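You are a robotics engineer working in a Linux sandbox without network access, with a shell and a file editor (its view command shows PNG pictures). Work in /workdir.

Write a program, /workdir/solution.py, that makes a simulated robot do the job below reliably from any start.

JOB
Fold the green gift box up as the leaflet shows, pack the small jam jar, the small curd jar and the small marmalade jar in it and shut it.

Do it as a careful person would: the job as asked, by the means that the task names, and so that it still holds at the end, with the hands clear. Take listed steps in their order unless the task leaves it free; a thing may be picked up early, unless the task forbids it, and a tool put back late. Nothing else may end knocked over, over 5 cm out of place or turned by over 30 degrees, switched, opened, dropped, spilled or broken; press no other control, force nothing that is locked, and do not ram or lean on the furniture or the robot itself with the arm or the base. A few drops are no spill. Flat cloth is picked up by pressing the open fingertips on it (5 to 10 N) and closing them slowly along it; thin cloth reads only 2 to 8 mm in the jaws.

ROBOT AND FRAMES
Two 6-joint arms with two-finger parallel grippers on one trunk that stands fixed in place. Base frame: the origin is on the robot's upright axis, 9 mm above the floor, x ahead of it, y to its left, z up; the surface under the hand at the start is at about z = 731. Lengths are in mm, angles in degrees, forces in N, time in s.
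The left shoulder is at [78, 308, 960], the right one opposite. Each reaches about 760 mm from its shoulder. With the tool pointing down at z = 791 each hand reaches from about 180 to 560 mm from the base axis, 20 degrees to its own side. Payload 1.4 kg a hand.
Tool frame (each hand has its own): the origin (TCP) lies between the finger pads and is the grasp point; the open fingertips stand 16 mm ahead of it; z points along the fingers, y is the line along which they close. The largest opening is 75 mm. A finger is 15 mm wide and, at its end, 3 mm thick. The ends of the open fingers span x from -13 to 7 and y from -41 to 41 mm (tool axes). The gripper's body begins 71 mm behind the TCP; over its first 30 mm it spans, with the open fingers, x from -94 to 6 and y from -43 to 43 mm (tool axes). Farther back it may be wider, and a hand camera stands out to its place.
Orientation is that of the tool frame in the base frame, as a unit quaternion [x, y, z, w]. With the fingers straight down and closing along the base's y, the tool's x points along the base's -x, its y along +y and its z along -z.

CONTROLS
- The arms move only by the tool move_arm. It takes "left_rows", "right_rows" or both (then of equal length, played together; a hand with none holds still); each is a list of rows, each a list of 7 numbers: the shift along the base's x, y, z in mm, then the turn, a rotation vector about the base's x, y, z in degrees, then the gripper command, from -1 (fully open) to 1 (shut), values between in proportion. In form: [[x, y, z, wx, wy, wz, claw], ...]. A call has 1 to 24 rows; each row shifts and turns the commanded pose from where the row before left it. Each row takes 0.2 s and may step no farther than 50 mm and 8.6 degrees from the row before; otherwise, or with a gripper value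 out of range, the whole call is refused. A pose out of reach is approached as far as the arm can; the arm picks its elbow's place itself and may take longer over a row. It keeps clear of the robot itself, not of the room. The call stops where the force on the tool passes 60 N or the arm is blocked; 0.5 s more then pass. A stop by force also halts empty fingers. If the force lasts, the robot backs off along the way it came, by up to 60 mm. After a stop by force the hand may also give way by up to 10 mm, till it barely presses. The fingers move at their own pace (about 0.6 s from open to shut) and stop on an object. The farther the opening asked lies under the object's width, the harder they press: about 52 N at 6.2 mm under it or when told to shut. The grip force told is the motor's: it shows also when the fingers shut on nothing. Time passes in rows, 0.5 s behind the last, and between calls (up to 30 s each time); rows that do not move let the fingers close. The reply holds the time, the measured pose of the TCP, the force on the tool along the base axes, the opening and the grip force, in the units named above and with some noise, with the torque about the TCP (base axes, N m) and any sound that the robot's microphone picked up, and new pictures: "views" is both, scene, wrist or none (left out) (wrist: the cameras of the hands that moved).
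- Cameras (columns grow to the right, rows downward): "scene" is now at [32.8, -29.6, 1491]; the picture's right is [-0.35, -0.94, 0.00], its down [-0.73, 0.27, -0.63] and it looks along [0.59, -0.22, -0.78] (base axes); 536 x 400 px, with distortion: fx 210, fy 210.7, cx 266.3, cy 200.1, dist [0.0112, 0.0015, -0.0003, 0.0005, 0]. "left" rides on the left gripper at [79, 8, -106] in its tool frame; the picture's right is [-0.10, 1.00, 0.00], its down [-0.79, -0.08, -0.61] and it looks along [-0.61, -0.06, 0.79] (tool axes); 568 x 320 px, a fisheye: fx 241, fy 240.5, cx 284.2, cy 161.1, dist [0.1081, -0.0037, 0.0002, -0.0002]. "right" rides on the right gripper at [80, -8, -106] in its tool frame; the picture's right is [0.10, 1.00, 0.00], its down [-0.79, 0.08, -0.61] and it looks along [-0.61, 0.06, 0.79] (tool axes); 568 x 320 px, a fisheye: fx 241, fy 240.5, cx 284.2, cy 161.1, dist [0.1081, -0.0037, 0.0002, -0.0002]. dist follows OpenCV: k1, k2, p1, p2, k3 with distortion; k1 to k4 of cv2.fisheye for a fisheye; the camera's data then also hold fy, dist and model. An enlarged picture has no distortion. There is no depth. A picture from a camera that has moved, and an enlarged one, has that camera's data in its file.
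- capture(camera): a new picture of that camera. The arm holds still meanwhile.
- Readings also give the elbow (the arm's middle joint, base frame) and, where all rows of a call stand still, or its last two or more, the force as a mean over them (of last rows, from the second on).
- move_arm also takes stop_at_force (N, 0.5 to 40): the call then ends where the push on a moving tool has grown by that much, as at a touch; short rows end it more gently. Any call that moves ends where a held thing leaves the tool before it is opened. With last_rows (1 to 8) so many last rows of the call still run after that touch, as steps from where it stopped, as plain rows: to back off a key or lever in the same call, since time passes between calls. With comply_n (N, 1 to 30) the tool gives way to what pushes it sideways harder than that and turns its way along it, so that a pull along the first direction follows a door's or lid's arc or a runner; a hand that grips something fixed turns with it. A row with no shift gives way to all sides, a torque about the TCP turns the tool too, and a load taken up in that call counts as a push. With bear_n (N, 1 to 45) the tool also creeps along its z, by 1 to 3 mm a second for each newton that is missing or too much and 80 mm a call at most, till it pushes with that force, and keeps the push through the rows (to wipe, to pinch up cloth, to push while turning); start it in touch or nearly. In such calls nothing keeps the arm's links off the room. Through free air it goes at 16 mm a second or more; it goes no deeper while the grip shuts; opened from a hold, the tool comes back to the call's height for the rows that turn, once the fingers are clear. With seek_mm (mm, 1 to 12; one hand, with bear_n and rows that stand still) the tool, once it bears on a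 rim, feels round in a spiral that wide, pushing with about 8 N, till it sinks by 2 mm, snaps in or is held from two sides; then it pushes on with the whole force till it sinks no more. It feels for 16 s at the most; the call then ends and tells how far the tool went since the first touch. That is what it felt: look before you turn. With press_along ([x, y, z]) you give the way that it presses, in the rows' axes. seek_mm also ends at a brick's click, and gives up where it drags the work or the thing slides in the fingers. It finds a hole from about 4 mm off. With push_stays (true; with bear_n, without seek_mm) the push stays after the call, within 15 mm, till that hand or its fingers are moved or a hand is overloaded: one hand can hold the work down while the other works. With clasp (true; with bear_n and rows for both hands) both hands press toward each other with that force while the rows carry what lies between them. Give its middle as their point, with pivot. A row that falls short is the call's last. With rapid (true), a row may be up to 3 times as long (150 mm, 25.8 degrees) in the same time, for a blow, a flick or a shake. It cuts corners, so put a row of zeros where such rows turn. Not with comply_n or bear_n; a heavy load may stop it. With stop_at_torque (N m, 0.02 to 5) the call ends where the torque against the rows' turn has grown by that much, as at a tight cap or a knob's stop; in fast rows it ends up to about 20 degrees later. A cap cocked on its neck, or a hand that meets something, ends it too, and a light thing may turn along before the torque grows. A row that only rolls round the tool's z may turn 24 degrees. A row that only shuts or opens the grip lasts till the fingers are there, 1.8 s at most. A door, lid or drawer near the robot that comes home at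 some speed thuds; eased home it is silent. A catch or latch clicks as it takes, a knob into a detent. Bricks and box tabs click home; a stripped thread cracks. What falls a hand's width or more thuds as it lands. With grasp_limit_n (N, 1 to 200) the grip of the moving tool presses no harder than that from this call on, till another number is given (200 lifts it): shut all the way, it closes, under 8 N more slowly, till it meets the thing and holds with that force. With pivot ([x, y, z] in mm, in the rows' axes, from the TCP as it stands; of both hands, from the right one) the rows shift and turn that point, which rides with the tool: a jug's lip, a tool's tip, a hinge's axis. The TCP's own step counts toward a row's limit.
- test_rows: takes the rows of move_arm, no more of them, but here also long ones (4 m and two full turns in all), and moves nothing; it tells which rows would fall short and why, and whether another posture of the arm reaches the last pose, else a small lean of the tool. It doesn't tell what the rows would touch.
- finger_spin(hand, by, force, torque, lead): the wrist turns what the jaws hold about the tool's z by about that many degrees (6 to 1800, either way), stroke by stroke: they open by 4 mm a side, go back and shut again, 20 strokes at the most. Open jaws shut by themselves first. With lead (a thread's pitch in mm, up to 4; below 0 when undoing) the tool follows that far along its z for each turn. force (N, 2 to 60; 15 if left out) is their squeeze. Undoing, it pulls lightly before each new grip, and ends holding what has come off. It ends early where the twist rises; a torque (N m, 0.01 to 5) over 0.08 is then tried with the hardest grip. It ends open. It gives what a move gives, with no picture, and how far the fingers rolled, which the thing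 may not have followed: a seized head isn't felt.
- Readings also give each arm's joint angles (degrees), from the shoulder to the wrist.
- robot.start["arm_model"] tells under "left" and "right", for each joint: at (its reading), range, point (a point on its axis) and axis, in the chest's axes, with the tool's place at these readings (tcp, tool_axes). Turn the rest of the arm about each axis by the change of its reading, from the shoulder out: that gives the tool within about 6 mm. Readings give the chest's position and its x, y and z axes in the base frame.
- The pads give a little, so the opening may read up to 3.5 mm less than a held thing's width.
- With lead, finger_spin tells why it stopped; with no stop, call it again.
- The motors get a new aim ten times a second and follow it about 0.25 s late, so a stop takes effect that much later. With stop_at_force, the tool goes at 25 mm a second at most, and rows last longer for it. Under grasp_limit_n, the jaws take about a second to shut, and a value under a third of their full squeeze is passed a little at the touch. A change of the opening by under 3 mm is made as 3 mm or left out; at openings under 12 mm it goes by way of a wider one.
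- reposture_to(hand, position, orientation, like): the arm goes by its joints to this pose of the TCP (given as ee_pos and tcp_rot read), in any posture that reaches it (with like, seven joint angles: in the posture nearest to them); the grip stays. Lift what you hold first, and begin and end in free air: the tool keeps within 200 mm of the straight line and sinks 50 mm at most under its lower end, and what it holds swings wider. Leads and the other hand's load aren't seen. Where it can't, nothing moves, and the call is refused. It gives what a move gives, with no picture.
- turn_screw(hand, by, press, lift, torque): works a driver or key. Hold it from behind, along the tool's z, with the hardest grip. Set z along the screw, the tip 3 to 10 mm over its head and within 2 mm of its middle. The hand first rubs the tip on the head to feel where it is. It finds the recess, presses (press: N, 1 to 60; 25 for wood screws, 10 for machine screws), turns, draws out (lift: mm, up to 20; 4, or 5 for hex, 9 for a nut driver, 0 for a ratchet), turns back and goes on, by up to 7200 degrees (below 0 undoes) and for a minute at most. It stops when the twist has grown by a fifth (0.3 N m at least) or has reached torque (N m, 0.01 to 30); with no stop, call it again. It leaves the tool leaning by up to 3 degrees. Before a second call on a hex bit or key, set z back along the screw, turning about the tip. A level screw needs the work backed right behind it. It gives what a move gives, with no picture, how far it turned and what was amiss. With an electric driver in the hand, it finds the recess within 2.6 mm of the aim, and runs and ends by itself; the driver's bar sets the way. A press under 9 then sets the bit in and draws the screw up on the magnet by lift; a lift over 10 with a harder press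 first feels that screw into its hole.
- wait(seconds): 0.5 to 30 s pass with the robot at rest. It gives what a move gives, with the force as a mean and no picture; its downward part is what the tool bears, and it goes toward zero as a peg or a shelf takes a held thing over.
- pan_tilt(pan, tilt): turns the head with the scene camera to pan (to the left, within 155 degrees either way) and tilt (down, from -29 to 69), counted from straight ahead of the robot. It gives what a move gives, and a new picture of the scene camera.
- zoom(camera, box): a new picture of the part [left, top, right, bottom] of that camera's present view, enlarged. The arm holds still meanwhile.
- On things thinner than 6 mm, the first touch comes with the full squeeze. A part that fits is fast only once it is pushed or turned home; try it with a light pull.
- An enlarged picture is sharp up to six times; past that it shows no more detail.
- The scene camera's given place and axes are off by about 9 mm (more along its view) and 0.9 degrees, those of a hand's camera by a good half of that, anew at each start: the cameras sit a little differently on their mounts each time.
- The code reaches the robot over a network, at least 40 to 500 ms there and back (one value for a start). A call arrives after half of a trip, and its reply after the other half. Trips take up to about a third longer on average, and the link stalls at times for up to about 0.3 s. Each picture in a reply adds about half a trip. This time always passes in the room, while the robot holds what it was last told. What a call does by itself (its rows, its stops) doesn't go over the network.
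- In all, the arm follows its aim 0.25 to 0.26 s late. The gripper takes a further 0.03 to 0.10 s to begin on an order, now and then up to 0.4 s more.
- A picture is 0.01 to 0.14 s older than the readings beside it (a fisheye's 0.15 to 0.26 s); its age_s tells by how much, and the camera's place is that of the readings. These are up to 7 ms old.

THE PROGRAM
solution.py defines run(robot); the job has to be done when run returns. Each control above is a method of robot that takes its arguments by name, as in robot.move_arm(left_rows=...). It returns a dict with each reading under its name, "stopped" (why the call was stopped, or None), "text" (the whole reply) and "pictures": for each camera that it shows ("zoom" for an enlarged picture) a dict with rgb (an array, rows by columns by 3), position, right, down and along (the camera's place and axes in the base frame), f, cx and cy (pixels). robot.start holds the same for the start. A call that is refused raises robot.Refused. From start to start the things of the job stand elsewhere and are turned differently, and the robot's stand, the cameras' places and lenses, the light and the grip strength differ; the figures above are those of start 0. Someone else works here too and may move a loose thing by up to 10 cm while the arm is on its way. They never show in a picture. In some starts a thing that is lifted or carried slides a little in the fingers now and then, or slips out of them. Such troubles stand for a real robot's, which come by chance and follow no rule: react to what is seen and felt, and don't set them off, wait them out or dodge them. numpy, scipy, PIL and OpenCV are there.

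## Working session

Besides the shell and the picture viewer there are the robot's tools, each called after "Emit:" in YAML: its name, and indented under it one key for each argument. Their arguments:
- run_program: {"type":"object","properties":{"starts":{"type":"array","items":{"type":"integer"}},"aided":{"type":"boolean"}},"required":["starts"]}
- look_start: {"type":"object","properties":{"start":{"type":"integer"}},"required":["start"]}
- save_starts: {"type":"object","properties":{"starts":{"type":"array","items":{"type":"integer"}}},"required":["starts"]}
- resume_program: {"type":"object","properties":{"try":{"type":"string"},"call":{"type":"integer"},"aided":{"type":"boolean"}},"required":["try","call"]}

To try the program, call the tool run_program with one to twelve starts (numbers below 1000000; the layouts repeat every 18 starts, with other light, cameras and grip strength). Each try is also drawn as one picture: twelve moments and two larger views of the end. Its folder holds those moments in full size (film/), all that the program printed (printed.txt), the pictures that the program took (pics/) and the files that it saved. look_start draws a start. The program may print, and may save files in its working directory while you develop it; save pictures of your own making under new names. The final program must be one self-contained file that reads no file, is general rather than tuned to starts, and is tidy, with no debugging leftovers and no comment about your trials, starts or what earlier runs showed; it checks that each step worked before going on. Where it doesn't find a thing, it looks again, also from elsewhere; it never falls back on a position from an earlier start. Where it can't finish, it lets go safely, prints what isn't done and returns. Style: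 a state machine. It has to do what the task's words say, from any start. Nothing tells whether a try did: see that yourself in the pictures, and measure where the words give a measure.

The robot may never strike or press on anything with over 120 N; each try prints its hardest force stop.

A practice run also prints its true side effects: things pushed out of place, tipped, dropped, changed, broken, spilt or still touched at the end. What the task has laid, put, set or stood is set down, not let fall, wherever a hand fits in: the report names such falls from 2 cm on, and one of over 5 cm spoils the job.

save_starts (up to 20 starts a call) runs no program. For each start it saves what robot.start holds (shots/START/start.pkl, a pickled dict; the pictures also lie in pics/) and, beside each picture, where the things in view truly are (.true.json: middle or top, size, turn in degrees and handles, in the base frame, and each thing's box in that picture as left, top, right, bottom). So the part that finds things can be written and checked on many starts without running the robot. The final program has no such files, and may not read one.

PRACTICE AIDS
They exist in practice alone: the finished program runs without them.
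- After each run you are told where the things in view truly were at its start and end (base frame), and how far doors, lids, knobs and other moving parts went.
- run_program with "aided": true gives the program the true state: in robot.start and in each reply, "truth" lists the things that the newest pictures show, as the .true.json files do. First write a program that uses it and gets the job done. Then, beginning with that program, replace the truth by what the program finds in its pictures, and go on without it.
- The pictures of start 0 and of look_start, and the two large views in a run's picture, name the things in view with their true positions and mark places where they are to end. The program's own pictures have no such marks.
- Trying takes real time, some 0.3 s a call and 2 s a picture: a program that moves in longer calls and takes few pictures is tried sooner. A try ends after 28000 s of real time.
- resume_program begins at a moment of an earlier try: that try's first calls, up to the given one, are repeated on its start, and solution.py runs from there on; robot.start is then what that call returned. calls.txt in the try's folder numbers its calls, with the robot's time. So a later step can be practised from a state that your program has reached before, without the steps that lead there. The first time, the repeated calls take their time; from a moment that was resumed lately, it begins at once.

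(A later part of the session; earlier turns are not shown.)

```bash
cd /workdir && cat src/d_see.py
```

```text
# ---------------------------------------------------------------- the box in pictures

def draw_panel_map():
    """The number of the panel at each half millimetre of the flat blank; -1 beside it."""
    drawn = np.full((1201, 1201), -1, np.int8)
    for number, (*_, outline) in enumerate(PANELS.values()):
        cv2.fillPoly(drawn, [np.round((np.array(outline) + 300) * 2).astype(np.int32)], number)
    return drawn


PANEL_MAP = draw_panel_map()
NARROW, WIDE = (14, 8, 4, 2.5), (30, 20, 12, 6, 2.5)  # pixels within which an edge is sought, round by round
RIMS = {name: along_outline(panel[3], 4.0) for name, panel in PANELS.items()}


def panel_at(points):
    cells = np.clip(np.round((points[..., :2] + 300) * 2), 0, 1200).astype(int)
    return PANEL_MAP[cells[..., 1], cells[..., 0]]


def panels_met(frames, eye, rays):
    """The panel that each ray meets first (-1: none), and whether it is green there or a cut edge."""
    nearest, met, green = np.full(len(rays), np.inf), np.full(len(rays), -1), np.zeros(len(rays), bool)
    for number, (name, T) in enumerate(frames.items()):
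        outline = np.array(PANELS[name][3])
        start, way = carry(inverse(T), eye), rays @ T[:3, :3] + 1e-9
        low, high = (np.r_[outline.min(0), 0] - start) / way, (np.r_[outline.max(0), BOARD] - start) / way
        enter, leave = np.minimum(low, high), np.maximum(low, high).min(1)
        which = np.flatnonzero((enter.max(1) < leave) & (leave > 0))
        steps = np.linspace(enter.max(1)[which], leave[which], 7, axis=1)
        points = start + steps[..., None] * way[which, None]
        inside = panel_at(points) == number
        rows, first = np.arange(len(which)), inside.argmax(1)
        across = way[which] / np.linalg.norm(way[which, :2], axis=1, keepdims=True)
        on_face = (first == 0) & (enter[which].argmax(1) == 2)
        on_crease = panel_at(points[rows, first] - 1.5 * across) >= 0
        nearer = inside.any(1) & (steps[rows, first] < nearest[which])
        nearest[which[nearer]] = steps[rows, first][nearer]
        met[which[nearer]], green[which[nearer]] = number, (on_face | on_crease)[nearer]
    return met, green


def green_outline(picture, camera, folds):
    """Where green should end in the picture of a camera whose pose in the box frame is given.

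    Rows of: panel number, point on the flat blank, its pixel, outward normal in the picture.
    """
    frames, view, eye = panel_frames(folds), inverse(camera), camera[:3, 3]
    rows = []
    for number, (name, T) in enumerate(frames.items()):
        points, directions = RIMS[name]
        for z in (0, BOARD):
            flat = at_height(points, z)
            rows.append(np.column_stack([np.full(len(flat), number), flat, carry(T, flat),
                                         at_height(directions, 0) @ T[:3, :3].T]))
    rows = np.concatenate(rows)
    rows = rows[picture.holds(picture.project(carry(view, rows[:, 4:7])), 4)]
    rays = rows[:, 4:7] - eye
    rays /= np.linalg.norm(rays, axis=1, keepdims=True)
    aside = np.cross(rays, rows[:, 7:])
    slant = np.linalg.norm(aside, axis=1, keepdims=True)
    aside /= (slant + 1e-9) * picture.focal[0]
    met, green = map(np.array, zip(*[panels_met(frames, eye, rays + step * aside) for step in (-2.5, -0.7, 0.7, 2.5)]))
    ends = (green[0] == green[1]) & (green[1] != green[2]) & (green[2] == green[3])
    ends &= (met[1:3] == rows[:, 0]).any(0) & (slant[:, 0] > 0.2)
    pixels = picture.project(rays @ view[:3, :3].T * 100)
    along = picture.project((rays + 1e-3 * rows[:, 7:]) @ view[:3, :3].T * 100) - pixels
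    normals = along[:, ::-1] * (-1, 1) / (np.linalg.norm(along, axis=1, keepdims=True) + 1e-12)
    outward = picture.project((rays + aside) @ view[:3, :3].T * 100) - pixels
    normals *= np.sign((normals * outward).sum(1) * (green[1] - 0.5))[:, None]
    return np.column_stack([rows[:, :4], pixels, normals])[ends]


def unmistakable(pixels, normals, reach):
    """Which outline points have no like edge beside them."""
    apart = pixels[None] - pixels[:, None]
    across = abs((apart * normals[:, None]).sum(-1))
    along = abs((apart * normals[:, None, ::-1] * (1, -1)).sum(-1))
    return ~((across > 2) & (across < reach) & (along < 4) & (normals @ normals.T > 0.8)).any(1)


def find_card_edges(picture, pixels, normals, reach):
    """Along each normal, the place where green ends, whether it does, and whether a hand hides it."""
    offsets = np.arange(-reach - 2, reach + 3.1, 0.5)
    rgb = picture.colours(pixels[:, None] + offsets[:, None] * normals[:, None])
    green, dark = greenness(rgb) > 0.12, rgb.max(-1) < 70
    allowed = np.roll(green, 4, 1) & ~np.roll(green, -4, 1) & ~np.roll(dark, -5, 1) & (abs(offsets) <= reach)
    found, strength = steepest_rise(rgb @ vec(0.75, -1, 0.25).astype(np.float32), offsets, allowed)
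    return pixels + found[:, None] * normals, strength > 14, (dark & ~green)[:, abs(offsets) < 3].mean(1) > 0.3


class Fit(NamedTuple):
    change: np.ndarray
    covariance: np.ndarray
    fitting: int
    sought: int

    @property
    def share(self):
        return self.fitting / (self.sought + 10)


def fit_box(picture, camera, folds, free, prior):
    """Fits the camera's pose in the box frame, and the free folds, to the outline of the green.

    prior is the covariance of these unknowns.
    """
    root = np.linalg.cholesky(prior)

    def state(values):
        change = root @ values
        return nudged(camera, change), {**folds, **{name: folds[name] + d for name, d in zip(free, change[6:])}}

    def fit_from(values, reaches):
        for reach in reaches:
            rows = green_outline(picture, *state(values))
            rows = rows[unmistakable(rows[:, 4:6], rows[:, 6:8], 1.5 * reach)]
            if not len(rows):
                return Fit(np.zeros(len(prior)), prior, 0, 0)
            seen, found, hidden = find_card_edges(picture, rows[:, 4:6], rows[:, 6:8], reach)
            rows, seen = rows[found], seen[found]

            def residuals(v):
                pose, angles = state(v)
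                T = np.array(list(panel_frames(angles).values()))[rows[:, 0].astype(int)]
                points = np.einsum("nij,nj->ni", T[:, :3, :3], rows[:, 1:4]) + T[:, :3, 3]
                return ((picture.project(carry(inverse(pose), points)) - seen) * rows[:, 6:8]).sum(1)

            values, covariance = solve(residuals, values, np.full(len(values), 0.4), max(0.6, reach / 5), 2)
        return Fit(root @ values, root @ covariance @ root.T / 0.4 ** 2,
                   int(np.sum(abs(residuals(values)) < 1.2)), int(np.sum(found | ~hidden)))

    best = max((fit_from(np.zeros(len(prior)), reaches) for reaches in (NARROW, WIDE)), key=lambda fit: fit.share)
    for step in np.eye(len(prior))[6:][np.diag(root)[6:] > 3]:
        for size in (1, -1, 2.5, -2.5):
            if best.share < 0.88:
                start = np.linalg.solve(root, best.change * (1 - step)) + size * step
                best = max(best, fit_from(start, NARROW), key=lambda fit: fit.share)
    for step in np.eye(len(prior))[:2]:
        for size in (2, -2):
            if best.share < 0.8:
                best = max(best, fit_from(np.linalg.solve(root, best.change) + size * step, WIDE), key=lambda fit: fit.share)
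    return best
```

```bash
cd /workdir && cat src/e_rig.py
```

```text
# ---------------------------------------------------------------- where things truly are

class Estimate:
    """Kalman filter over the box's place, each arm's errors and the head camera's error."""

    BOX = slice(0, 4)  # x, y, table height, heading
    PART = {"left": slice(4, 22), "right": slice(22, 40), "scene": slice(40, 46)}
    # joint offsets, sag of three joints, fingertip shift, shoulder shift, shoulder turn
    ARM_SPREAD = [1, 1, 1, 3, 3, 3] + [0.7] * 3 + [1.2] * 3 + [7] * 3 + [0.6] * 3

    def __init__(self):
        self.values = np.zeros(46)
        self.covariance = np.diag(vec(0, 0, 12, 0, *self.ARM_SPREAD * 2, 6, 6, 8, 0.6, 0.6, 0.6) ** 2)

    def box(self, values=None):
        x, y, z, angle = (self.values if values is None else values)[self.BOX]
        return frame((x, y, z), turn(angle * Z))

    def box_may_have_moved(self, shift, angle):
        self.covariance[self.BOX, self.BOX] += np.diag(vec(shift, shift, 0, angle) ** 2)

    def true_pose(self, part, read, values=None):
        """The true pose of a hand, or of the head camera, that is read as given."""
        e = (self.values if values is None else values)[self.PART[part]]
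        if part == "scene":
            return nudged(read, e)
        q = joints_for(part, read)
        if q is None:
            return read
        links = link_frames(part, q)
        hand = (links[5][:3, 3] + links[6][:3, 3]) / 2
        across = links[0][:3, 0]
        levers = [(hand - links[joint][:3, 3]) @ across / 400 for joint in (1, 2, 3)]
        q = q + e[:6] + vec(0, *(e[6:9] * levers), 0, 0)
        return frame(e[12:15]) @ about(SHOULDER[part], e[15:18]) @ link_frames(part, q)[-1] @ frame(e[9:12])

    def reading_for(self, hand, pose):
        """The reading at which the hand truly has the pose."""
        read = pose
        for _ in range(3):
            read = nudged(read, difference(pose, self.true_pose(hand, read)))
        return read

    def updated(self, view_of, slack, fit):
        """The estimate after a picture, that picture's camera in the box frame, and its fit.

        view_of(values) is the camera, slack the part of it that the filter doesn't model.
        """
        camera = view_of(self.values)
        jacobian = np.column_stack([difference(view_of(self.values + 0.01 * step), camera) / 0.01
                                    for step in np.eye(len(self.values))])
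        prior = jacobian @ self.covariance @ jacobian.T + np.diag(slack ** 2)
        found = fit(camera, prior)
        gain = self.covariance @ jacobian.T @ np.linalg.inv(prior)
        covariance = self.covariance - gain @ (prior - found.covariance[:6, :6]) @ gain.T
        after = Estimate()
        after.values, after.covariance = self.values + gain @ found.change[:6], (covariance + covariance.T) / 2
        return after, nudged(camera, found.change), found


def difference(pose, other):
    """The change that nudges other to pose."""
    return np.r_[pose[:3, 3] - other[:3, 3], turn_of(pose[:3, :3] @ other[:3, :3].T)]


def between(a, b, share):
    return nudged(a, share * difference(b, a))


# ---------------------------------------------------------------- the robot

class Goal(NamedTuple):
    """A pose of the fingertips in the box frame, an opening, and what to exert there (N, N m)."""
    pose: np.ndarray
    opening: float = None
    push: np.ndarray = np.zeros(3)
    twist: np.ndarray = np.zeros(3)


class Rig:
    """The robot, moved and watched in the frame of the box."""

    def __init__(self, robot):
        self.robot = robot
        self.reply = robot.start
        self.estimate = Estimate()
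        self.folds = dict.fromkeys(PANELS, 0.0)
        self.aim = {hand: self.reading(hand) for hand in HANDS}
        self.opening = {hand: self.width(hand) for hand in HANDS}
        self.goal = dict.fromkeys(HANDS)
        self.wanted = {hand: joints_for(hand, self.aim[hand]) for hand in HANDS}
        self.lead = {hand: np.zeros(6) for hand in HANDS}
        self.trim = {hand: np.zeros(6) for hand in HANDS}
        self.nominal_mount, self.mount = {}, {}
        for hand in HANDS:
            picture = Picture(robot.start["pictures"][hand])
            self.nominal_mount[hand] = inverse(self.reading(hand)) @ picture.pose
            self.mount[hand], _ = calibrate_mount(picture, self.nominal_mount[hand], self.width(hand))

    def call(self, control, **arguments):
        reply = getattr(self.robot, control)(**arguments)
        if "left_ee_pos" in reply:
            self.reply = reply
        return reply

    def reading(self, hand):
        axes = Rotation.from_quat(self.reply[f"{hand}_tcp_rot"]).as_matrix()
        return frame(self.reply[f"{hand}_ee_pos"], axes) @ TIP

    def width(self, hand):
        return self.reply[f"{hand}_grip_width"]

    @property
    def box(self):
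        return self.estimate.box()

    def pose(self, hand):
        """The hand's true pose in the box frame."""
        return inverse(self.box) @ nudged(self.estimate.true_pose(hand, self.reading(hand)), self.trim[hand])

    def lag(self, hand):
        """From the fingertips to their goal."""
        return self.goal[hand].pose[:3, 3] - self.pose(hand)[:3, 3]

    def joints(self, hand, pose):
        """The joint readings at which the hand truly has the pose."""
        q = joints_for(hand, self.estimate.reading_for(hand, nudged(self.box @ pose, -self.trim[hand])))
        if q is None:
            raise Trouble(f"the {hand} hand can't reach its place")
        return q

    def levers(self, hand, q):
        """Torque on each joint, in N m, for each newton at the fingertips along the box's axes."""
        return tip_levers(hand, q)[0] @ self.box[:3, :3]

    def force(self, hand):
        """The force that the fingertips exert, from how far the joints give way."""
        q = joints_for(hand, self.reading(hand))
        give = joints_for(hand, self.aim[hand]) - q
        return np.linalg.lstsq(self.levers(hand, q) / STIFFNESS[:, None], give, rcond=None)[0]

    def push_to_shift(self, hand, shift, pressing=None):
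        """The added push that shifts the fingertips so; none of it lies along pressing."""
        levers = self.levers(hand, joints_for(hand, self.reading(hand)))
        compliance = 1000 * levers.T @ (levers * np.radians(1 / STIFFNESS)[:, None])
        free = np.eye(3) if pressing is None else np.linalg.svd([pressing])[2][1:]
        return free.T @ np.linalg.solve(free @ compliance @ free.T, free @ shift)

    def aim_for(self, hand, goal):
        """What to command so that the soft joints, led by their friction, meet the goal."""
        q = self.joints(hand, goal.pose)
        step, self.wanted[hand] = q - self.wanted[hand], q
        self.lead[hand] += np.minimum(abs(step), 1) * (np.sign(step) * FRICTION - self.lead[hand])
        levers, axes = tip_levers(hand, q) @ self.box[:3, :3]
        return link_frames(hand, q + self.lead[hand] + (levers @ goal.push + axes @ goal.twist) / STIFFNESS)[-1]

    def move(self, speed=150.0, rest=0, **arguments):
        """Moves each named hand through its goals or poses; with None it waits a turn.

        The hands' lists are played together; other arguments go to move_arm.
        """
        paths = {hand: arguments.pop(hand) for hand in HANDS if hand in arguments}
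        paths = {hand: path if isinstance(path, list) else [path] for hand, path in paths.items()}
        rows = {hand: [] for hand in paths}
        for index in range(max(map(len, paths.values()))):
            legs, count = {}, 1
            for hand, path in paths.items():
                before = self.aim[hand], self.opening[hand]
                if index < len(path) and path[index] is not None:
                    goal = path[index] if isinstance(path[index], Goal) else Goal(path[index])
                    self.goal[hand], self.aim[hand] = goal, self.aim_for(hand, goal)
                    if goal.opening is not None:
                        self.opening[hand] = goal.opening
                legs[hand] = (*before, self.aim[hand], self.opening[hand])
                change = difference(self.aim[hand], before[0])
                count = max(count, math.ceil(np.linalg.norm(change[:3]) / (0.2 * speed)),
                            math.ceil(np.linalg.norm(change[3:]) / min(7.0, speed / 10)))
            for hand, (a, was, b, now) in legs.items():
                tools = [between(a, b, i / count) @ inverse(TIP) for i in range(count + 1)]
                rows[hand] += [[*difference(tools[i + 1], tools[i]), claw(was + (now - was) * (i + 1) / count)]
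                               for i in range(count)]
        for hand in rows:
            rows[hand] += [[0] * 6 + [claw(self.opening[hand])]] * rest
        for first in range(0, len(next(iter(rows.values()))), 24):
            part = {f"{hand}_rows": np.round(r[first:first + 24], 4).tolist() for hand, r in rows.items()}
            reply = self.call("move_arm", **part, **arguments)
            if reply["stopped"] or "out of reach" in reply["text"]:
                self.aim.update({hand: self.reading(hand) for hand in rows})
                if "left the tool" in (reply["stopped"] or ""):
                    return self.move(speed=speed, rest=rest, **{hand: self.goal[hand] for hand in rows}, **arguments)
                raise Trouble(f"a move was stopped: {reply['stopped'] or 'out of reach'}")

    def settle(self, *hands, tolerance=1.2):
        """Brings hands that are in free air closer to their goals."""
        for _ in range(4):
            off = [hand for hand in hands if np.linalg.norm(self.lag(hand)) > tolerance]
            if not off:
                return
            for hand in off:
                self.wanted[hand] = self.joints(hand, self.goal[hand].pose)
                self.lead[hand] += self.wanted[hand] - joints_for(hand, self.reading(hand))
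            self.move(**{hand: self.goal[hand] for hand in off})

    def relax(self, *hands):
        """Takes all load off the hands where they are."""
        self.move(**{hand: self.pose(hand) for hand in hands})

    def expect_box(self, place, shift, angle):
        """The box is about to be at place, give or take shift and angle."""
        self.estimate.values[[0, 1, 3]] = *place[:2, 3], heading(place)
        self.estimate.box_may_have_moved(shift, angle)

    def look(self, hand, free=(), doubt=15.0, loaded=False):
        """Looks with a hand's camera and corrects the hand's pose and the free folds."""
        picture = Picture(self.call("capture", camera=hand)["pictures"][hand])
        read = picture.pose @ inverse(self.nominal_mount[hand])
        slack = vec(0.8, 0.8, 0.5, 0.15, 0.15, 0.15) * (4 if loaded else 1)
        doubts = {name: 2.0 for name, angle in self.folds.items() if angle} | dict.fromkeys(free, doubt)

        def view_of(values):
            return inverse(self.estimate.box(values)) @ self.estimate.true_pose(hand, read, values) @ self.mount[hand]

        def fit(camera, prior):
            whole = np.diag(np.r_[np.zeros(6), list(doubts.values())] ** 2)
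            whole[:6, :6] = prior
            return fit_box(picture, camera, self.folds, list(doubts), whole)

        results = [self.estimate.updated(view_of, slack, fit)]
        if results[0][2].share < 0.7:
            self.estimate.box_may_have_moved(10, 5)
            results.append(self.estimate.updated(view_of, slack, fit))
        self.estimate, camera, found = max(results, key=lambda result: result[2].share)
        for name, change in zip(doubts, found.change[6:]):
            self.folds[name] += change
        self.trim[hand] = difference(self.box @ camera @ inverse(self.mount[hand]), self.estimate.true_pose(hand, read))
        return found.fitting, found.sought


def claw(opening):
    return float(np.clip(1 - 2 * opening / FULL_OPENING, -1, 1))
```

```bash
cd /workdir && cat dev/ops.py; cat dev/h.py; cat dev/mk.sh; cat dev/e47.py; cat dev/e48.py
```

```text
def M(hand,P): return P if hand=='right' else mirror(P)
OTHER={'left':'right','right':'left'}
def easy(hand,tip,extra=0):
    """world pose with the fingertips at tip, comfortable for the arm"""
    tip=np.asarray(tip,float);d=tip[:2]-SHOULDER[hand][:2];far=np.linalg.norm(d);d=d/far
    lean=-d*np.clip((far-430)/4+extra,0,60)+vec(np.clip((290-tip[0])/1.7,0,40),0)
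    return hand_pose(tip,math.degrees(math.atan2(d[1],d[0])),lean)
def rest_pose(r,h): return inverse(r.box)@hand_pose([320,330 if h=='left' else -330,r.box[2,3]+180],0)
def place(r,x,y,yaw): return frame((x,y,r.box[2,3]),turn(yaw*Z))
def panel(r,name,angle): return panel_frames({**r.folds,name:angle})[name]
def reaching(hand,tip,extra=0):
    tip=np.asarray(tip,float);d=tip[:2]-SHOULDER[hand][:2];far=np.linalg.norm(d)
    return hand_pose(tip,0,-d/far*np.clip((far-430)/4+extra,0,60)+vec(np.clip((290-tip[0])/1.7,0,40),0))
def drag(r,spots,B1,press=15):
    B0=r.box
    def P(h,t,z=3): return inverse(r.box)@reaching(h,carry(between(B0,B1,t),[*spots[h],z]))
    r.move(**{h:[Goal(P(h,0,80),0),P(h,0,14)] for h in HANDS});look(r,"left");look(r,"right");B0=r.box
    r.move(**{h:Goal(P(h,0),push=-2*Z) for h in HANDS},speed=30);r.move(**{h:Goal(P(h,0),push=-press*Z) for h in HANDS},speed=80)
    was=[r.pose(h)[:3,3]*(1,1,0) for h in HANDS]
    n=math.ceil(max(abs(wrap(heading(B1)-heading(B0)))/15,np.linalg.norm(B1[:3,3]-B0[:3,3])/80))
    def G(h,t):
        d=(P(h,t+.01)[:3,3]-P(h,t)[:3,3])*100;return Goal(P(h,t),push=press*(.35*d/max(15,np.linalg.norm(d))-Z))
    r.move(**{h:[G(h,t) for t in np.linspace(0,1,n+1)] for h in HANDS},speed=100)
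    print('lag',*[r.lag(h) for h in HANDS])
    now=[r.pose(h)[:3,3]*(1,1,0) for h in HANDS];r.relax(*HANDS)
    r.move(**{h:[up(r.pose(h),15),up(r.pose(h),100)] for h in HANDS})
    a,b=was[1]-was[0],now[1]-now[0];R=turn(math.degrees(math.atan2(b[1],b[0])-math.atan2(a[1],a[0]))*Z)
    r.expect_box(B0@frame((now[0]+now[1])/2-R@(was[0]+was[1])/2,R),8,3);print('expect',r.box[:3,3],heading(r.box))
    look(r,'left');look(r,'right');r.rep('dragged')
def look(r,h,**a):
    n,m=r.look(h,**a);b=r.T['']
    print(f'  look {h[0]} {n}/{m} err',r.box[:2,3]-b['centre'][:2],f"{wrap(heading(r.box)-b['yaw']):.1f}",*[f"{SHORT(k)}={r.folds[k]:.0f}/{r.T.get(k,b).get('now',b.get('tilt',0)):.0f}" for k in a.get('free',())])
    if n<.5*m: r.mark();raise Trouble('lost')
def crack(r,h,name,edge,out,toe,top,side=0*Z,w=74):
    """edge: a point on the free edge of the flat blank"""
    axis=np.cross(out,Z);edge=vec(*edge,0);P=about(edge+3*out,-2.4*axis)@up(about(edge,side)@hand_pose(edge+(3-w/2)*out,toe),6*sin(np.linalg.norm(side)))
    r.move(**{h:[Goal(back_off(P,60),w),up(P,12)]});look(r,h);r.settle(h)
    def G(P,inner,outer,op):
        a=P[:3,1]*np.sign(P[:3,1]@out)*w/2000
        return Goal(P,op,inner+outer,np.cross(a,outer-inner))
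    def tips():
        P=r.pose(h);a=P[:3,1]*np.sign(P[:3,1]@out)*r.width(h)/2;return f"in {P[:3,3]-a} out {P[:3,3]+a} grip {r.reply[h+'_gripper_force']} w {r.width(h)} F {r.force(h)}"
    r.move(**{h:G(P,-Z,-Z,w)},speed=30);r.move(**{h:G(P,-32*Z-2*out,-4*Z,w)},speed=100);print(tips(),r.reply[h+'_force'])
    P=nudged(P,np.r_[-1.5*out,0,0,0])
    r.move(**{h:G(P,-32*Z-5*out,-4*Z,0)},grasp_limit_n=20,rest=2);print(tips())
    pivot=edge-(w-3)*out+3*Z
    for a in (10,25,40,top):
        r.move(**{h:[G(about(pivot,b*axis)@P,-35*Z-5*out,4*Z,0) for b in (a-7,a)]},speed=100);print(tips())
    r.rep('cracked',h,cam=h)
    Q=about(pivot,top*axis)@P
    r.move(**{h:G(Q,-10*Z,0*Z,75)},rest=1)
    r.move(**{h:[Q,nudged(Q,np.r_[-25*Q[:3,2],0,0,0]),back_off(P,80)]},grasp_limit_n=200)
def back_off(P,d): return P@frame((0,0,-d))
F=vec(0,-HALF_Y,BOARD/2)
def pointing(tip,axis,camera):
    z=-unit(axis);x=unit(camera-z*(camera@z));return frame(tip,np.column_stack([x,np.cross(z,x),z]))
def grip_pose(h,a,u,tilt,toe): return about(F,-(a-90)*X)@M(h,hand_pose([u,-HALF_Y,39.5],toe,(tilt,0)))
def holding(P,down=0,torque=0,push=0*Z):
    H=vec(P[0,3],*F[1:]);f=push-down*Z
    return Goal(P,None,f,np.cross((H-P[:3,3])/1000,f)-torque*X)
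def pinch(r,h,grip):
    def at():
        P=grip_pose(h,92,*grip);a=r.folds['front'];return frame((0,-55*cos(a)-1.5,63*sin(a)-63))@P
    r.move(**{h:[Goal(up(at(),95),36),up(at(),45)]});look(r,h,free=['front'],doubt=5)
    r.move(**{h:[up(at(),35),at()]},speed=100)
    r.move(**{h:Goal(at(),0)},grasp_limit_n=200,rest=2);r.rep('pinched',h,cam=h)
def let_go(r,h):
    P=r.pose(h);r.move(**{h:[P,Goal(P,30)]},rest=1);r.move(**{h:[back_off(P,45),up(back_off(P,45),50)]})
def slide(r,h,goal,B1):
    B0=r.box;n=math.ceil(max(abs(wrap(heading(B1)-heading(B0)))/20,np.linalg.norm(B1[:3,3]-B0[:3,3])/100))
    r.move(**{h:[goal._replace(pose=inverse(B0)@between(B0,B1,(i+1)/n)@goal.pose) for i in range(n)]},speed=120)
    r.expect_box(B1,5,2);r.goal[h]=goal
def fold_front(r,h,top=145):
    g=(30,20,180);pinch(r,h,g)
    r.move(**{h:[holding(grip_pose(h,b,*g),6,.002*b) for b in np.linspace(50,top,8)]},speed=100);r.rep('over',h,cam=h)
    a=.6*(top-16)
    r.move(**{h:[holding(grip_pose(h,b,*g),4,.004*(b-a)) for b in np.linspace(top-10,a,5)]},speed=100);r.folds['front']=a
    let_go(r,h);r.estimate.box_may_have_moved(6,2);look(r,h,free=['front'],doubt=5)


def fresh(r):
    v=r.estimate.values[:4].copy();r.estimate=Estimate();r.estimate.values[:4]=v;r.estimate.covariance[2,2]=1;r.estimate.box_may_have_moved(3,1)
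    r.trim={h:np.zeros(6) for h in HANDS}
def bring(r,B1):
    for _ in range(5):
        d=wrap(heading(B1)-heading(r.box));far=np.linalg.norm((B1-r.box)[:2,3])
        if abs(d)<5 and far<15: return
        n=math.ceil(abs(d)/75+1e-6);a=90-d/n/2-heading(r.box);s=105*vec(cos(a),sin(a))
        drag(r,{'left':s,'right':-s},between(r.box,B1,1/n))
def pusher(h,tip,e,side): return M(h,pointing(tip,vec(sin(side),cos(e)*cos(side),sin(e)*cos(side)),X))
def press(r,h,P,force=22):
    r.move(**{h:[Goal(up(P,80),0),up(P,14)]});look(r,h)
    r.move(**{h:Goal(P,push=-2*Z)},speed=30);r.move(**{h:Goal(P,push=-force*Z)},speed=100);r.estimate.box_may_have_moved(4,1)
def lift_off(r,h,z=80):
    P=r.pose(h);r.move(**{h:[P,up(P,20)]},speed=60);r.move(**{h:up(P,z)})
def wall_stroke(h,d,u,side,steps,radius=52,bias=0):
    """d=1: back wall; steps: (angle, hand elevation, force)"""
    out=[]
    for t,e,f in steps:
        along,n=vec(0,d*cos(t),sin(t)),vec(0,-d*sin(t),cos(t))
        out.append(Goal(pusher(h,vec(u,d*HALF_Y,1.5)+radius*along-4.2*n,90-d*(90-e),side),0,f*n+min(f,12)*bias*along))
    return out

def raise_front(r,h,u=-30):
    o=OTHER[h];press(r,h,pusher(h,vec(u,31,4),61,15))
    path=wall_stroke(h,-1,u,10,[(8,45,0),(25,45,1),(45,45,3),(65,45,4),(90,45,4.5),(115,45,5),(136,55,7),(146,60,19),(157,63,27)]);P=path[0].pose
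    r.move(**{o:[Goal(frame((0,-35,70))@P,0),frame((0,-30,8))@P]});look(r,o,free=['front'],doubt=4);r.move(**{o:frame((0,-22,0))@P});r.settle(o)
    r.move(**{o:path},speed=80,rest=2);r.folds['front']=157;r.rep('front',o,cam=o)
    path=wall_stroke(h,-1,u,10,[(148,60,8),(130,50,3),(105,50,1),(85,45,0),(65,45,0)]);r.folds.update({'front':90,'left front ear':-35,'right front ear':-35})
    r.move(**{o:path+[frame((0,-40,70))@path[-1].pose]},speed=100);look(r,o,free=['front','left front ear','right front ear'],doubt=6);r.mark()
def hold_for_back(r,h,u=0):
    o=OTHER[h];P=pusher(h,vec(u,-24,4),107,18)
    lift_off(r,h,60);r.move(**{h:pusher(h,vec(u,200,110),45,10)});r.estimate.box_may_have_moved(3,1)
    press(r,o,P,22);r.rep('left alone',o,cam=o);r.mark()
def raise_back(r,h,u=0):
    o=OTHER[h]
    def chain(t,p,c,e,f):
        fr=panel_frames({'back':t,'lid':p,'flap':r.folds['flap']});v=END_Y-c;T=fr['flap' if v>FLAP_Y else 'lid' if v>LID_Y else 'back']
        return Goal(pusher(h,carry(T,[u,v,-2.7]),e,10),0,f*T[:3,2])
    P=pusher(h,vec(u,END_Y-12,5),38,10)
    r.move(**{h:[frame((0,25,70))@P,frame((0,25,10))@P]});look(r,h,free=['flap'],doubt=4);r.move(**{h:frame((0,20,0))@P});r.settle(h)
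    r.move(**{h:[P]+[chain(*a) for a in [(10,7,14,32,.5),(20,14,22,30,.7),(35,18,30,30,.9),(55,15,32,30,1.1),(80,12,32,35,1.4)]]},speed=100);r.rep('chain',h,cam='scene')
    r.folds.update(back=38,lid=2)
    r.move(**{h:[chain(*a) for a in [(48,25,32,30,.5),(33,15,30,30,0),(20,8,25,30,0)]]+[pusher(h,vec(u,170,25),33,10)]},speed=120)
    r.move(**{h:wall_stroke(h,1,u,10,[(25,30,0),(45,30,1),(65,32,2)],58)},speed=80);H=r.goal[o]
    for steps in ([(78,32,3),(90,32,4),(100,33,8),(112,36,11)],[(124,41,11),(136,46,12)],[(146,50,21),(157,53,29)]):
        r.move(**{h:wall_stroke(h,1,u,10,steps,59,.15),o:[H._replace(push=H.push+.4*f*sin(t)*Y) for t,e,f in steps]},speed=70,rest=1);r.rep('back',h,o,cam='scene')
    r.folds.update(back=157,lid=-62)
    steps=[(148,52,9),(130,46,3),(105,38,1),(85,33,0),(65,30,0)]
    r.move(**{h:wall_stroke(h,1,u,10,steps,58),o:H},speed=100);r.folds.update({'back':88,'lid':-32,'left back ear':-35,'right back ear':-35})
    r.move(**{h:frame((0,130,30))@r.goal[h].pose});lift_off(r,o,100);r.estimate.box_may_have_moved(3,1);look(r,o,free=['front','back','lid','flap'],doubt=8);r.rep('free',cam='scene');r.mark()
def MG(h,G):
    if h=='right': return G
    if not isinstance(G,Goal): return mirror(G)
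    return Goal(mirror(G.pose),G.opening,G.push*(-1,1,1),G.twist*(1,-1,-1))
def carry_box(r,h,B1):
    g=(30,25,180);pinch(r,h,g)
    G=holding(grip_pose(h,88,*g),1,.04);r.move(**{h:G});slide(r,h,G,B1);r.folds['front']=78
    let_go(r,h);look(r,h,free=['front','back','lid'],doubt=5)
def ear(r,h,d):
    wall='back' if d>0 else 'front';name=f'{h} {wall} ear';low=78 if r.folds[f'{OTHER[h]} {wall} ear']<-20 else 60-4*d
    def G(phi,f=0,gap=5,reach=34,lift=0):
        T=panel_frames({wall:min(r.folds[wall],np.interp(phi,[40,140],[95,low])),f'right {wall} ear':phi})[f'right {wall} ear']
        lean=(np.interp(phi,[90,150],[22,12]),-12) if d<0 else (np.interp(phi,[20,70],[34,20]),-22)
        return MG(h,Goal(hand_pose(carry(T,[EAR_X+reach,d*76,-gap])+lift*Z,32 if d<0 else np.interp(phi,[20,70],[60,32]),lean),0,f*T[:3,2]))
    def K(phi,du,dv,z=13):
        E=carry(panel_frames({wall:r.folds[wall],'right back ear':phi})['right back ear'],[137,72,0])
        return M(h,hand_pose((E[0]+du,E[1]+dv,z),88,(52,-15)))
    a=r.folds[name];r.move(**{h:[G(a+25,0,0,85,70),G(a,0,5,75)] if d<0 else [K(a,45,-50,70),K(a,30,10,22)]});look(r,h,free=[wall,name],doubt=6)
    a=r.folds[name];r.move(**{h:[G(a,0,18,65),G(a,0,18)] if d<0 else [K(a,15,22,16),K(a,-18,22)]});r.settle(h,tolerance=2.5)
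    first=[] if d<0 else [K(a,-18,10),K(max(a,0),-18,8,15)];a=a if d<0 else max(a,0)+25
    r.move(**{h:first+[G(p,np.interp(p,[-35,5,158],[0,1,3])) for p in np.linspace(a,158,8)]},speed=80,rest=1);r.rep('in',h,cam=h)
    r.move(**{h:[G(130,1.3),G(100),G(70,0,8),G(55,0,15,45,70)]},speed=110);r.folds.update({name:88,wall:low+2})
    look(r,h,free=[wall,name],doubt=7);r.mark()
def body_gap(W):
    c=carry(W,[-20,0,-103]);h=(c[2]-850)/100;return c[0]-247+36.5*h+13*max(h,-1.4)**2
def comfy(hand,tip):
    d=unit(tip[:2]-SHOULDER[hand][:2]);toe=math.degrees(math.atan2(d[1],d[0]))
    poses=[hand_pose(tip,toe,-d*a if a>0 else vec(-a,0)) for a in sorted(range(-25,66,5),key=lambda a:abs(a-8))]
    return max(poses,key=lambda W:min(joint_margin(hand,W),body_gap(W)-15,18))
def via(r,h,tip): return inverse(r.box)@comfy(h,carry(r.box,tip))
def ears(r,h):
    o=OTHER[h]
    r.move(**{h:M(h,hand_pose((170,-60,110),60,(20,-10)))})
    r.move(**{o:via(r,o,(-110 if h=='right' else 110,-20,150))})
    press(r,o,M(h,hand_pose((-42,-5,4),90,(-18,-20))),22)
    ear(r,h,-1);ear(r,h,1);lift_off(r,o,110);r.estimate.box_may_have_moved(3,1)
def side_point(angles,c,off=-3.5,v=-6):
    T=panel_frames(dict(zip(('right outer','right top','right inner'),angles)))['right inner']
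    return carry(T,[INNER_X+c,v,off]),T[:3,2]
def ear_grip(h,w,a=90):
    p=carry(panel_frames({'back':w,'right back ear':a})['right back ear'],[EAR_X+29,HALF_Y+28,1.5])
    return M(h,hand_pose(p,90,(0,60-w)))
def ear_held(h,w,f):
    P=ear_grip(h,w);return Goal(P,None,f,X*(np.cross(vec(0,HALF_Y,0)-P[:3,3],f)[0]/1000+.03))
def hold_ear(r,h):
    n=f'{h} back ear'
    def at(): return ear_grip(h,r.folds['back'],r.folds[n])
    r.move(**{h:Goal(frame((0,-20,65))@at(),32)});look(r,h,free=['back','front',n],doubt=5)
    r.move(**{h:[frame((0,-15,40))@at(),at()]},speed=100);r.settle(h,tolerance=2);r.move(**{h:Goal(at(),0)},rest=2)
    r.move(**{h:[ear_held(h,w,-f*Z) for w,f in zip(np.linspace(r.folds['back'],85,4),(1,4,10,20))]},speed=80);r.folds['back']=86;r.rep('ear held',h,cam=h)
    r.estimate.box_may_have_moved(5,2)
HOLD=(45,32,180)
def side_goal(h,a,c,f,dip,lean):
    p,n=side_point(a,c);return MG(h,Goal(hand_pose(p,90,lean),0,f*vec(-cos(dip),0,-sin(dip))))
def side_names(h): return [f'{h} {n}' for n in ('outer','top','inner')]
def side_raise(r,h):
    o=OTHER[h];names=side_names(h)
    P=M(h,hand_pose((END_X+25,-25,9),90,(48,-15)));r.move(**{h:[Goal(up(P,90),0),up(P,15)]})
    pinch(r,o,HOLD);H=grip_pose(o,90,*HOLD);r.move(**{o:[holding(H,2,.06),up(grip_pose(o,82,*HOLD),30)]});r.folds['front']=90
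    r.move(**{h:[P,M(h,hand_pose((END_X-16,-25,9),90,(48,-15)))]},speed=100);r.rep('under',h,o,cam=h)
    r.move(**{o:[holding(H,2,.06),holding(H,14,.06)]},speed=80);r.rep('down',h,o,cam=h)
    steps=[((15,5,5),45,.4,-65,(48,-15)),((40,8,8),42,.7,-35,(50,-15)),((62,8,6),40,1,-10,(52,-20)),((84,10,8),40,1.3,10,(52,-25))]
    r.move(**{h:[side_goal(h,*a) for a in steps]},speed=100);r.rep('raised',h,cam='scene')
    r.move(**{h:[side_goal(h,(a,4,3),40,0,0,(52,-20)) for a in (62,45,28)]});r.folds.update(zip(names,(46,3,2)));r.estimate.box_may_have_moved(5,2);look(r,h,free=names,doubt=5);r.mark()
def over_side(r,h): return M(h,hand_pose((190,-15,140),90,(22,-18)))
def side_curl(r,h):
    o=OTHER[h];names=[f'{h} {n}' for n in ('outer','top','inner')]
    def G(u,z,lam,w,push=(0,0),op=None):
        c=vec(u-w/2*cos(lam),4,z+w/2*sin(lam))
        return MG(h,Goal(about(c,lam*Y)@hand_pose(c,90,(0,-22)),w if op is None else op,vec(push[0],0,push[1])))
    r.move(**{h:G(200,22,62,45)});look(r,h,free=names+['back','front'],doubt=4);r.mark();H=r.goal[o];s=1 if h=='right' else -1
    r.move(**{h:[G(175,25,62,45),G(145,40,64,56,(-1,0))]},speed=100)
    for a in [(118,46,65,60,(-1.7,-.5)),(96,43,62,57,(-3,-3)),(95,40,48,47,(-2,-5.5)),(95,46,30,34,(-1.2,-8)),(95,42,14,30,(-1,-8)),(95,33,5,28,(-1,-7)),(95,26,0,22,(-1,-7)),(95,24,0,16,(-1,-7)),(95,24,0,10,(-1,-7),9.5)]:
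        r.move(**{h:G(*a),o:H._replace(push=H.push-.6*s*a[4][0]*X)},speed=100,rest=2);r.rep(f'c{a[:4]}',h,cam='scene');print('    lag',r.lag(h),r.lag(o),r.reply[h+'_gripper_force'])
    r.mark();r.move(**{h:[G(105,22,0,30)]},rest=2);r.rep('open',h,cam='scene')
    r.move(**{h:G(105,90,0,30)});r.folds.update(zip(names,(90,90,90)));r.rep('up',h,cam='scene');r.mark();look(r,h,free=names,doubt=6);r.mark()

import pickle, copy, os
np.set_printoptions(precision=1,suppress=True,linewidth=200)
def tname(n):
    n=n.replace('green gift box','').strip().replace('wall top','top').replace(' wall','').replace('lid wing','wing').replace('tuck ','')
    return n
SHORT=lambda n:''.join(w[0] for w in n.split()) if ' ' in n else n
class Dev(Rig):
    def __init__(s,robot,state=None):
        s.robot=robot;s.n=0;s.T={};s.states={};s.pics=[]
        if state:
            S=pickle.load(open('/workdir/runs/'+state[0]+'/states.pkl','rb'))
            s.goal=dict.fromkeys(HANDS);s.lead={h:np.zeros(6) for h in HANDS}
            s.n=state[1];s.__dict__.update(unpack(S[s.n]));s.reply=robot.start
            s.folds.setdefault('bottom',0.)
            if not hasattr(s,'wanted'): s.wanted={h:joints_for(h,s.aim[h]) for h in HANDS}
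        else:
            Rig.__init__(s,robot);s.take(robot.start)
            T=s.T[''];s.estimate.values[:4]=[*T['centre'][:2],T['centre'][2]-1.5,T['yaw']];s.estimate.box_may_have_moved(1,.5);s.estimate.covariance[2,2]=1
    def take(s,r):
        s.fresh={tname(t['name']):t for t in r.get('truth',[])};s.T.update(s.fresh)
    def call(s,control,**a):
        r=Rig.call(s,control,**a);s.n+=1;s.take(r)
        odd=[l for l in r['text'].split('\n') if not l.startswith(('time_s','left_','right_','chest','head','left joints','right joints')) and control=='move_arm' and 'so far' not in l]
        if odd or r.get('stopped'): print('  !',s.n,r.get('stopped'),' | '.join(odd)[:220])
        return r
    def move(s,**a):
        for h in HANDS:
            if h in a:
                for st in (a[h] if isinstance(a[h],list) else [a[h]]):
                    P=st[0] if isinstance(st,tuple) else st
                    if P is not None and joint_margin(h,s.box@P)<1:
                        q=joints_for(h,s.box@P);raise RuntimeError(f'{h} margin {P[:3,3]} {q}')
        return Rig.move(s,**a)
    def mark(s,tag=''):
        s.states[s.n]=pack({k:v for k,v in s.__dict__.items() if k not in('robot','states','pics','reply','n')})
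        pickle.dump(s.states,open('states.pkl','wb'));print('MARK',s.n,tag)
    def tfolds(s):
        for k,t in s.fresh.items():
            if 'now' in t: s.folds[k]=t['now']
    def rep(s,tag,*hands,cam=None):
        if cam: s.call('capture',camera=cam)
        b=s.T['']
        print(s.n,tag,*[f"{h[0].upper()}{s.pose(h)[:3,3]} F{s.force(h).round()} w{s.width(h):.0f}" for h in hands],'box',*[f'{x:.0f}' for x in b['centre']+[b['yaw']]],f"t{b['tilt']}" if b.get('tilt') else '',' '.join(f"{SHORT(k)}={t['now']:.0f}" for k,t in s.fresh.items() if abs(t.get('now',0))>0.9))
def pack(d):
    d=dict(d);d['estimate']=dict(d['estimate'].__dict__);d['goal']={h:g and tuple(g) for h,g in d['goal'].items()};return copy.deepcopy(d)
def unpack(d):
    e=Estimate();e.__dict__.update(d['estimate']);w,V=np.linalg.eigh((e.covariance+e.covariance.T)/2);e.covariance=V*np.maximum(w,1e-3)@V.T;d['estimate']=e
    if 'goal' in d: d['goal']={h:g and Goal(*g) for h,g in d['goal'].items()}
    return d
def sync(r,*hands):
    for h in hands:
        r.aim[h]=r.reading(h)
def retruth(r,cam='scene'):
    r.call('capture',camera=cam);T=r.T[''];r.estimate.values[[0,1,3]]=[*T['centre'][:2],T['yaw']];r.estimate.box_may_have_moved(.6,.4)
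def test(r,h,*Ps,world=True):
    rows=[];a=r.aim[h]@inverse(TIP)
    for P in Ps:
        b=(P if world else r.reading_for(h,P))@inverse(TIP);rows.append([*map(float,difference(b,a)),1.]);a=b
    return r.robot.test_rows(**{h+'_rows':rows})
def padpose(tip,toe,lean,op,out):
    P=hand_pose(tip,toe,lean);s=np.sign(P[:3,1]@out)
    return P@frame((0,-s*op/2,0))
def mirror(P): return np.diag([-1.,1,1,1])@P@np.diag([1.,-1,1,1])
def up(P,z): return nudged(P,vec(0,0,z,0,0,0))
LOOKS=[];_fit_box=fit_box
def fit_box(picture,camera,folds,free,prior):
    out=_fit_box(picture,camera,folds,free,prior)
    LOOKS.append(dict(pic={**picture.__dict__,'rgb':picture.rgb.astype(np.uint8)},camera=camera,folds=dict(folds),free=list(free),prior=prior,out=tuple(out)))
    pickle.dump(LOOKS,open('looks.pkl','wb'));return out
#!/bin/bash
cd /workdir; cat src/[a-e]_*.py dev/h.py "$@" > solution.py; python3 -m py_compile solution.py
def run(robot):
    r=Dev(robot,('072_start10',283));h='left';r.folds.update({'left top':2,'left inner':1})
    r.move(left=side_goal(h,(28,4,3),40,0,0,(52,-20)));let_go(r,'right');r.folds['front']=86;hold_ear(r,'right');side_curl(r,h)
def run(robot):
    r=Dev(robot,('072_start10',283));h='left';r.folds.update({'left top':2,'left inner':1})
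    r.move(left=side_goal(h,(28,4,3),40,0,0,(52,-20)),right=holding(grip_pose('right',83,*HOLD),14,0));r.folds['front']=86;r.rep('eased','right',cam='scene');side_curl(r,h)
```

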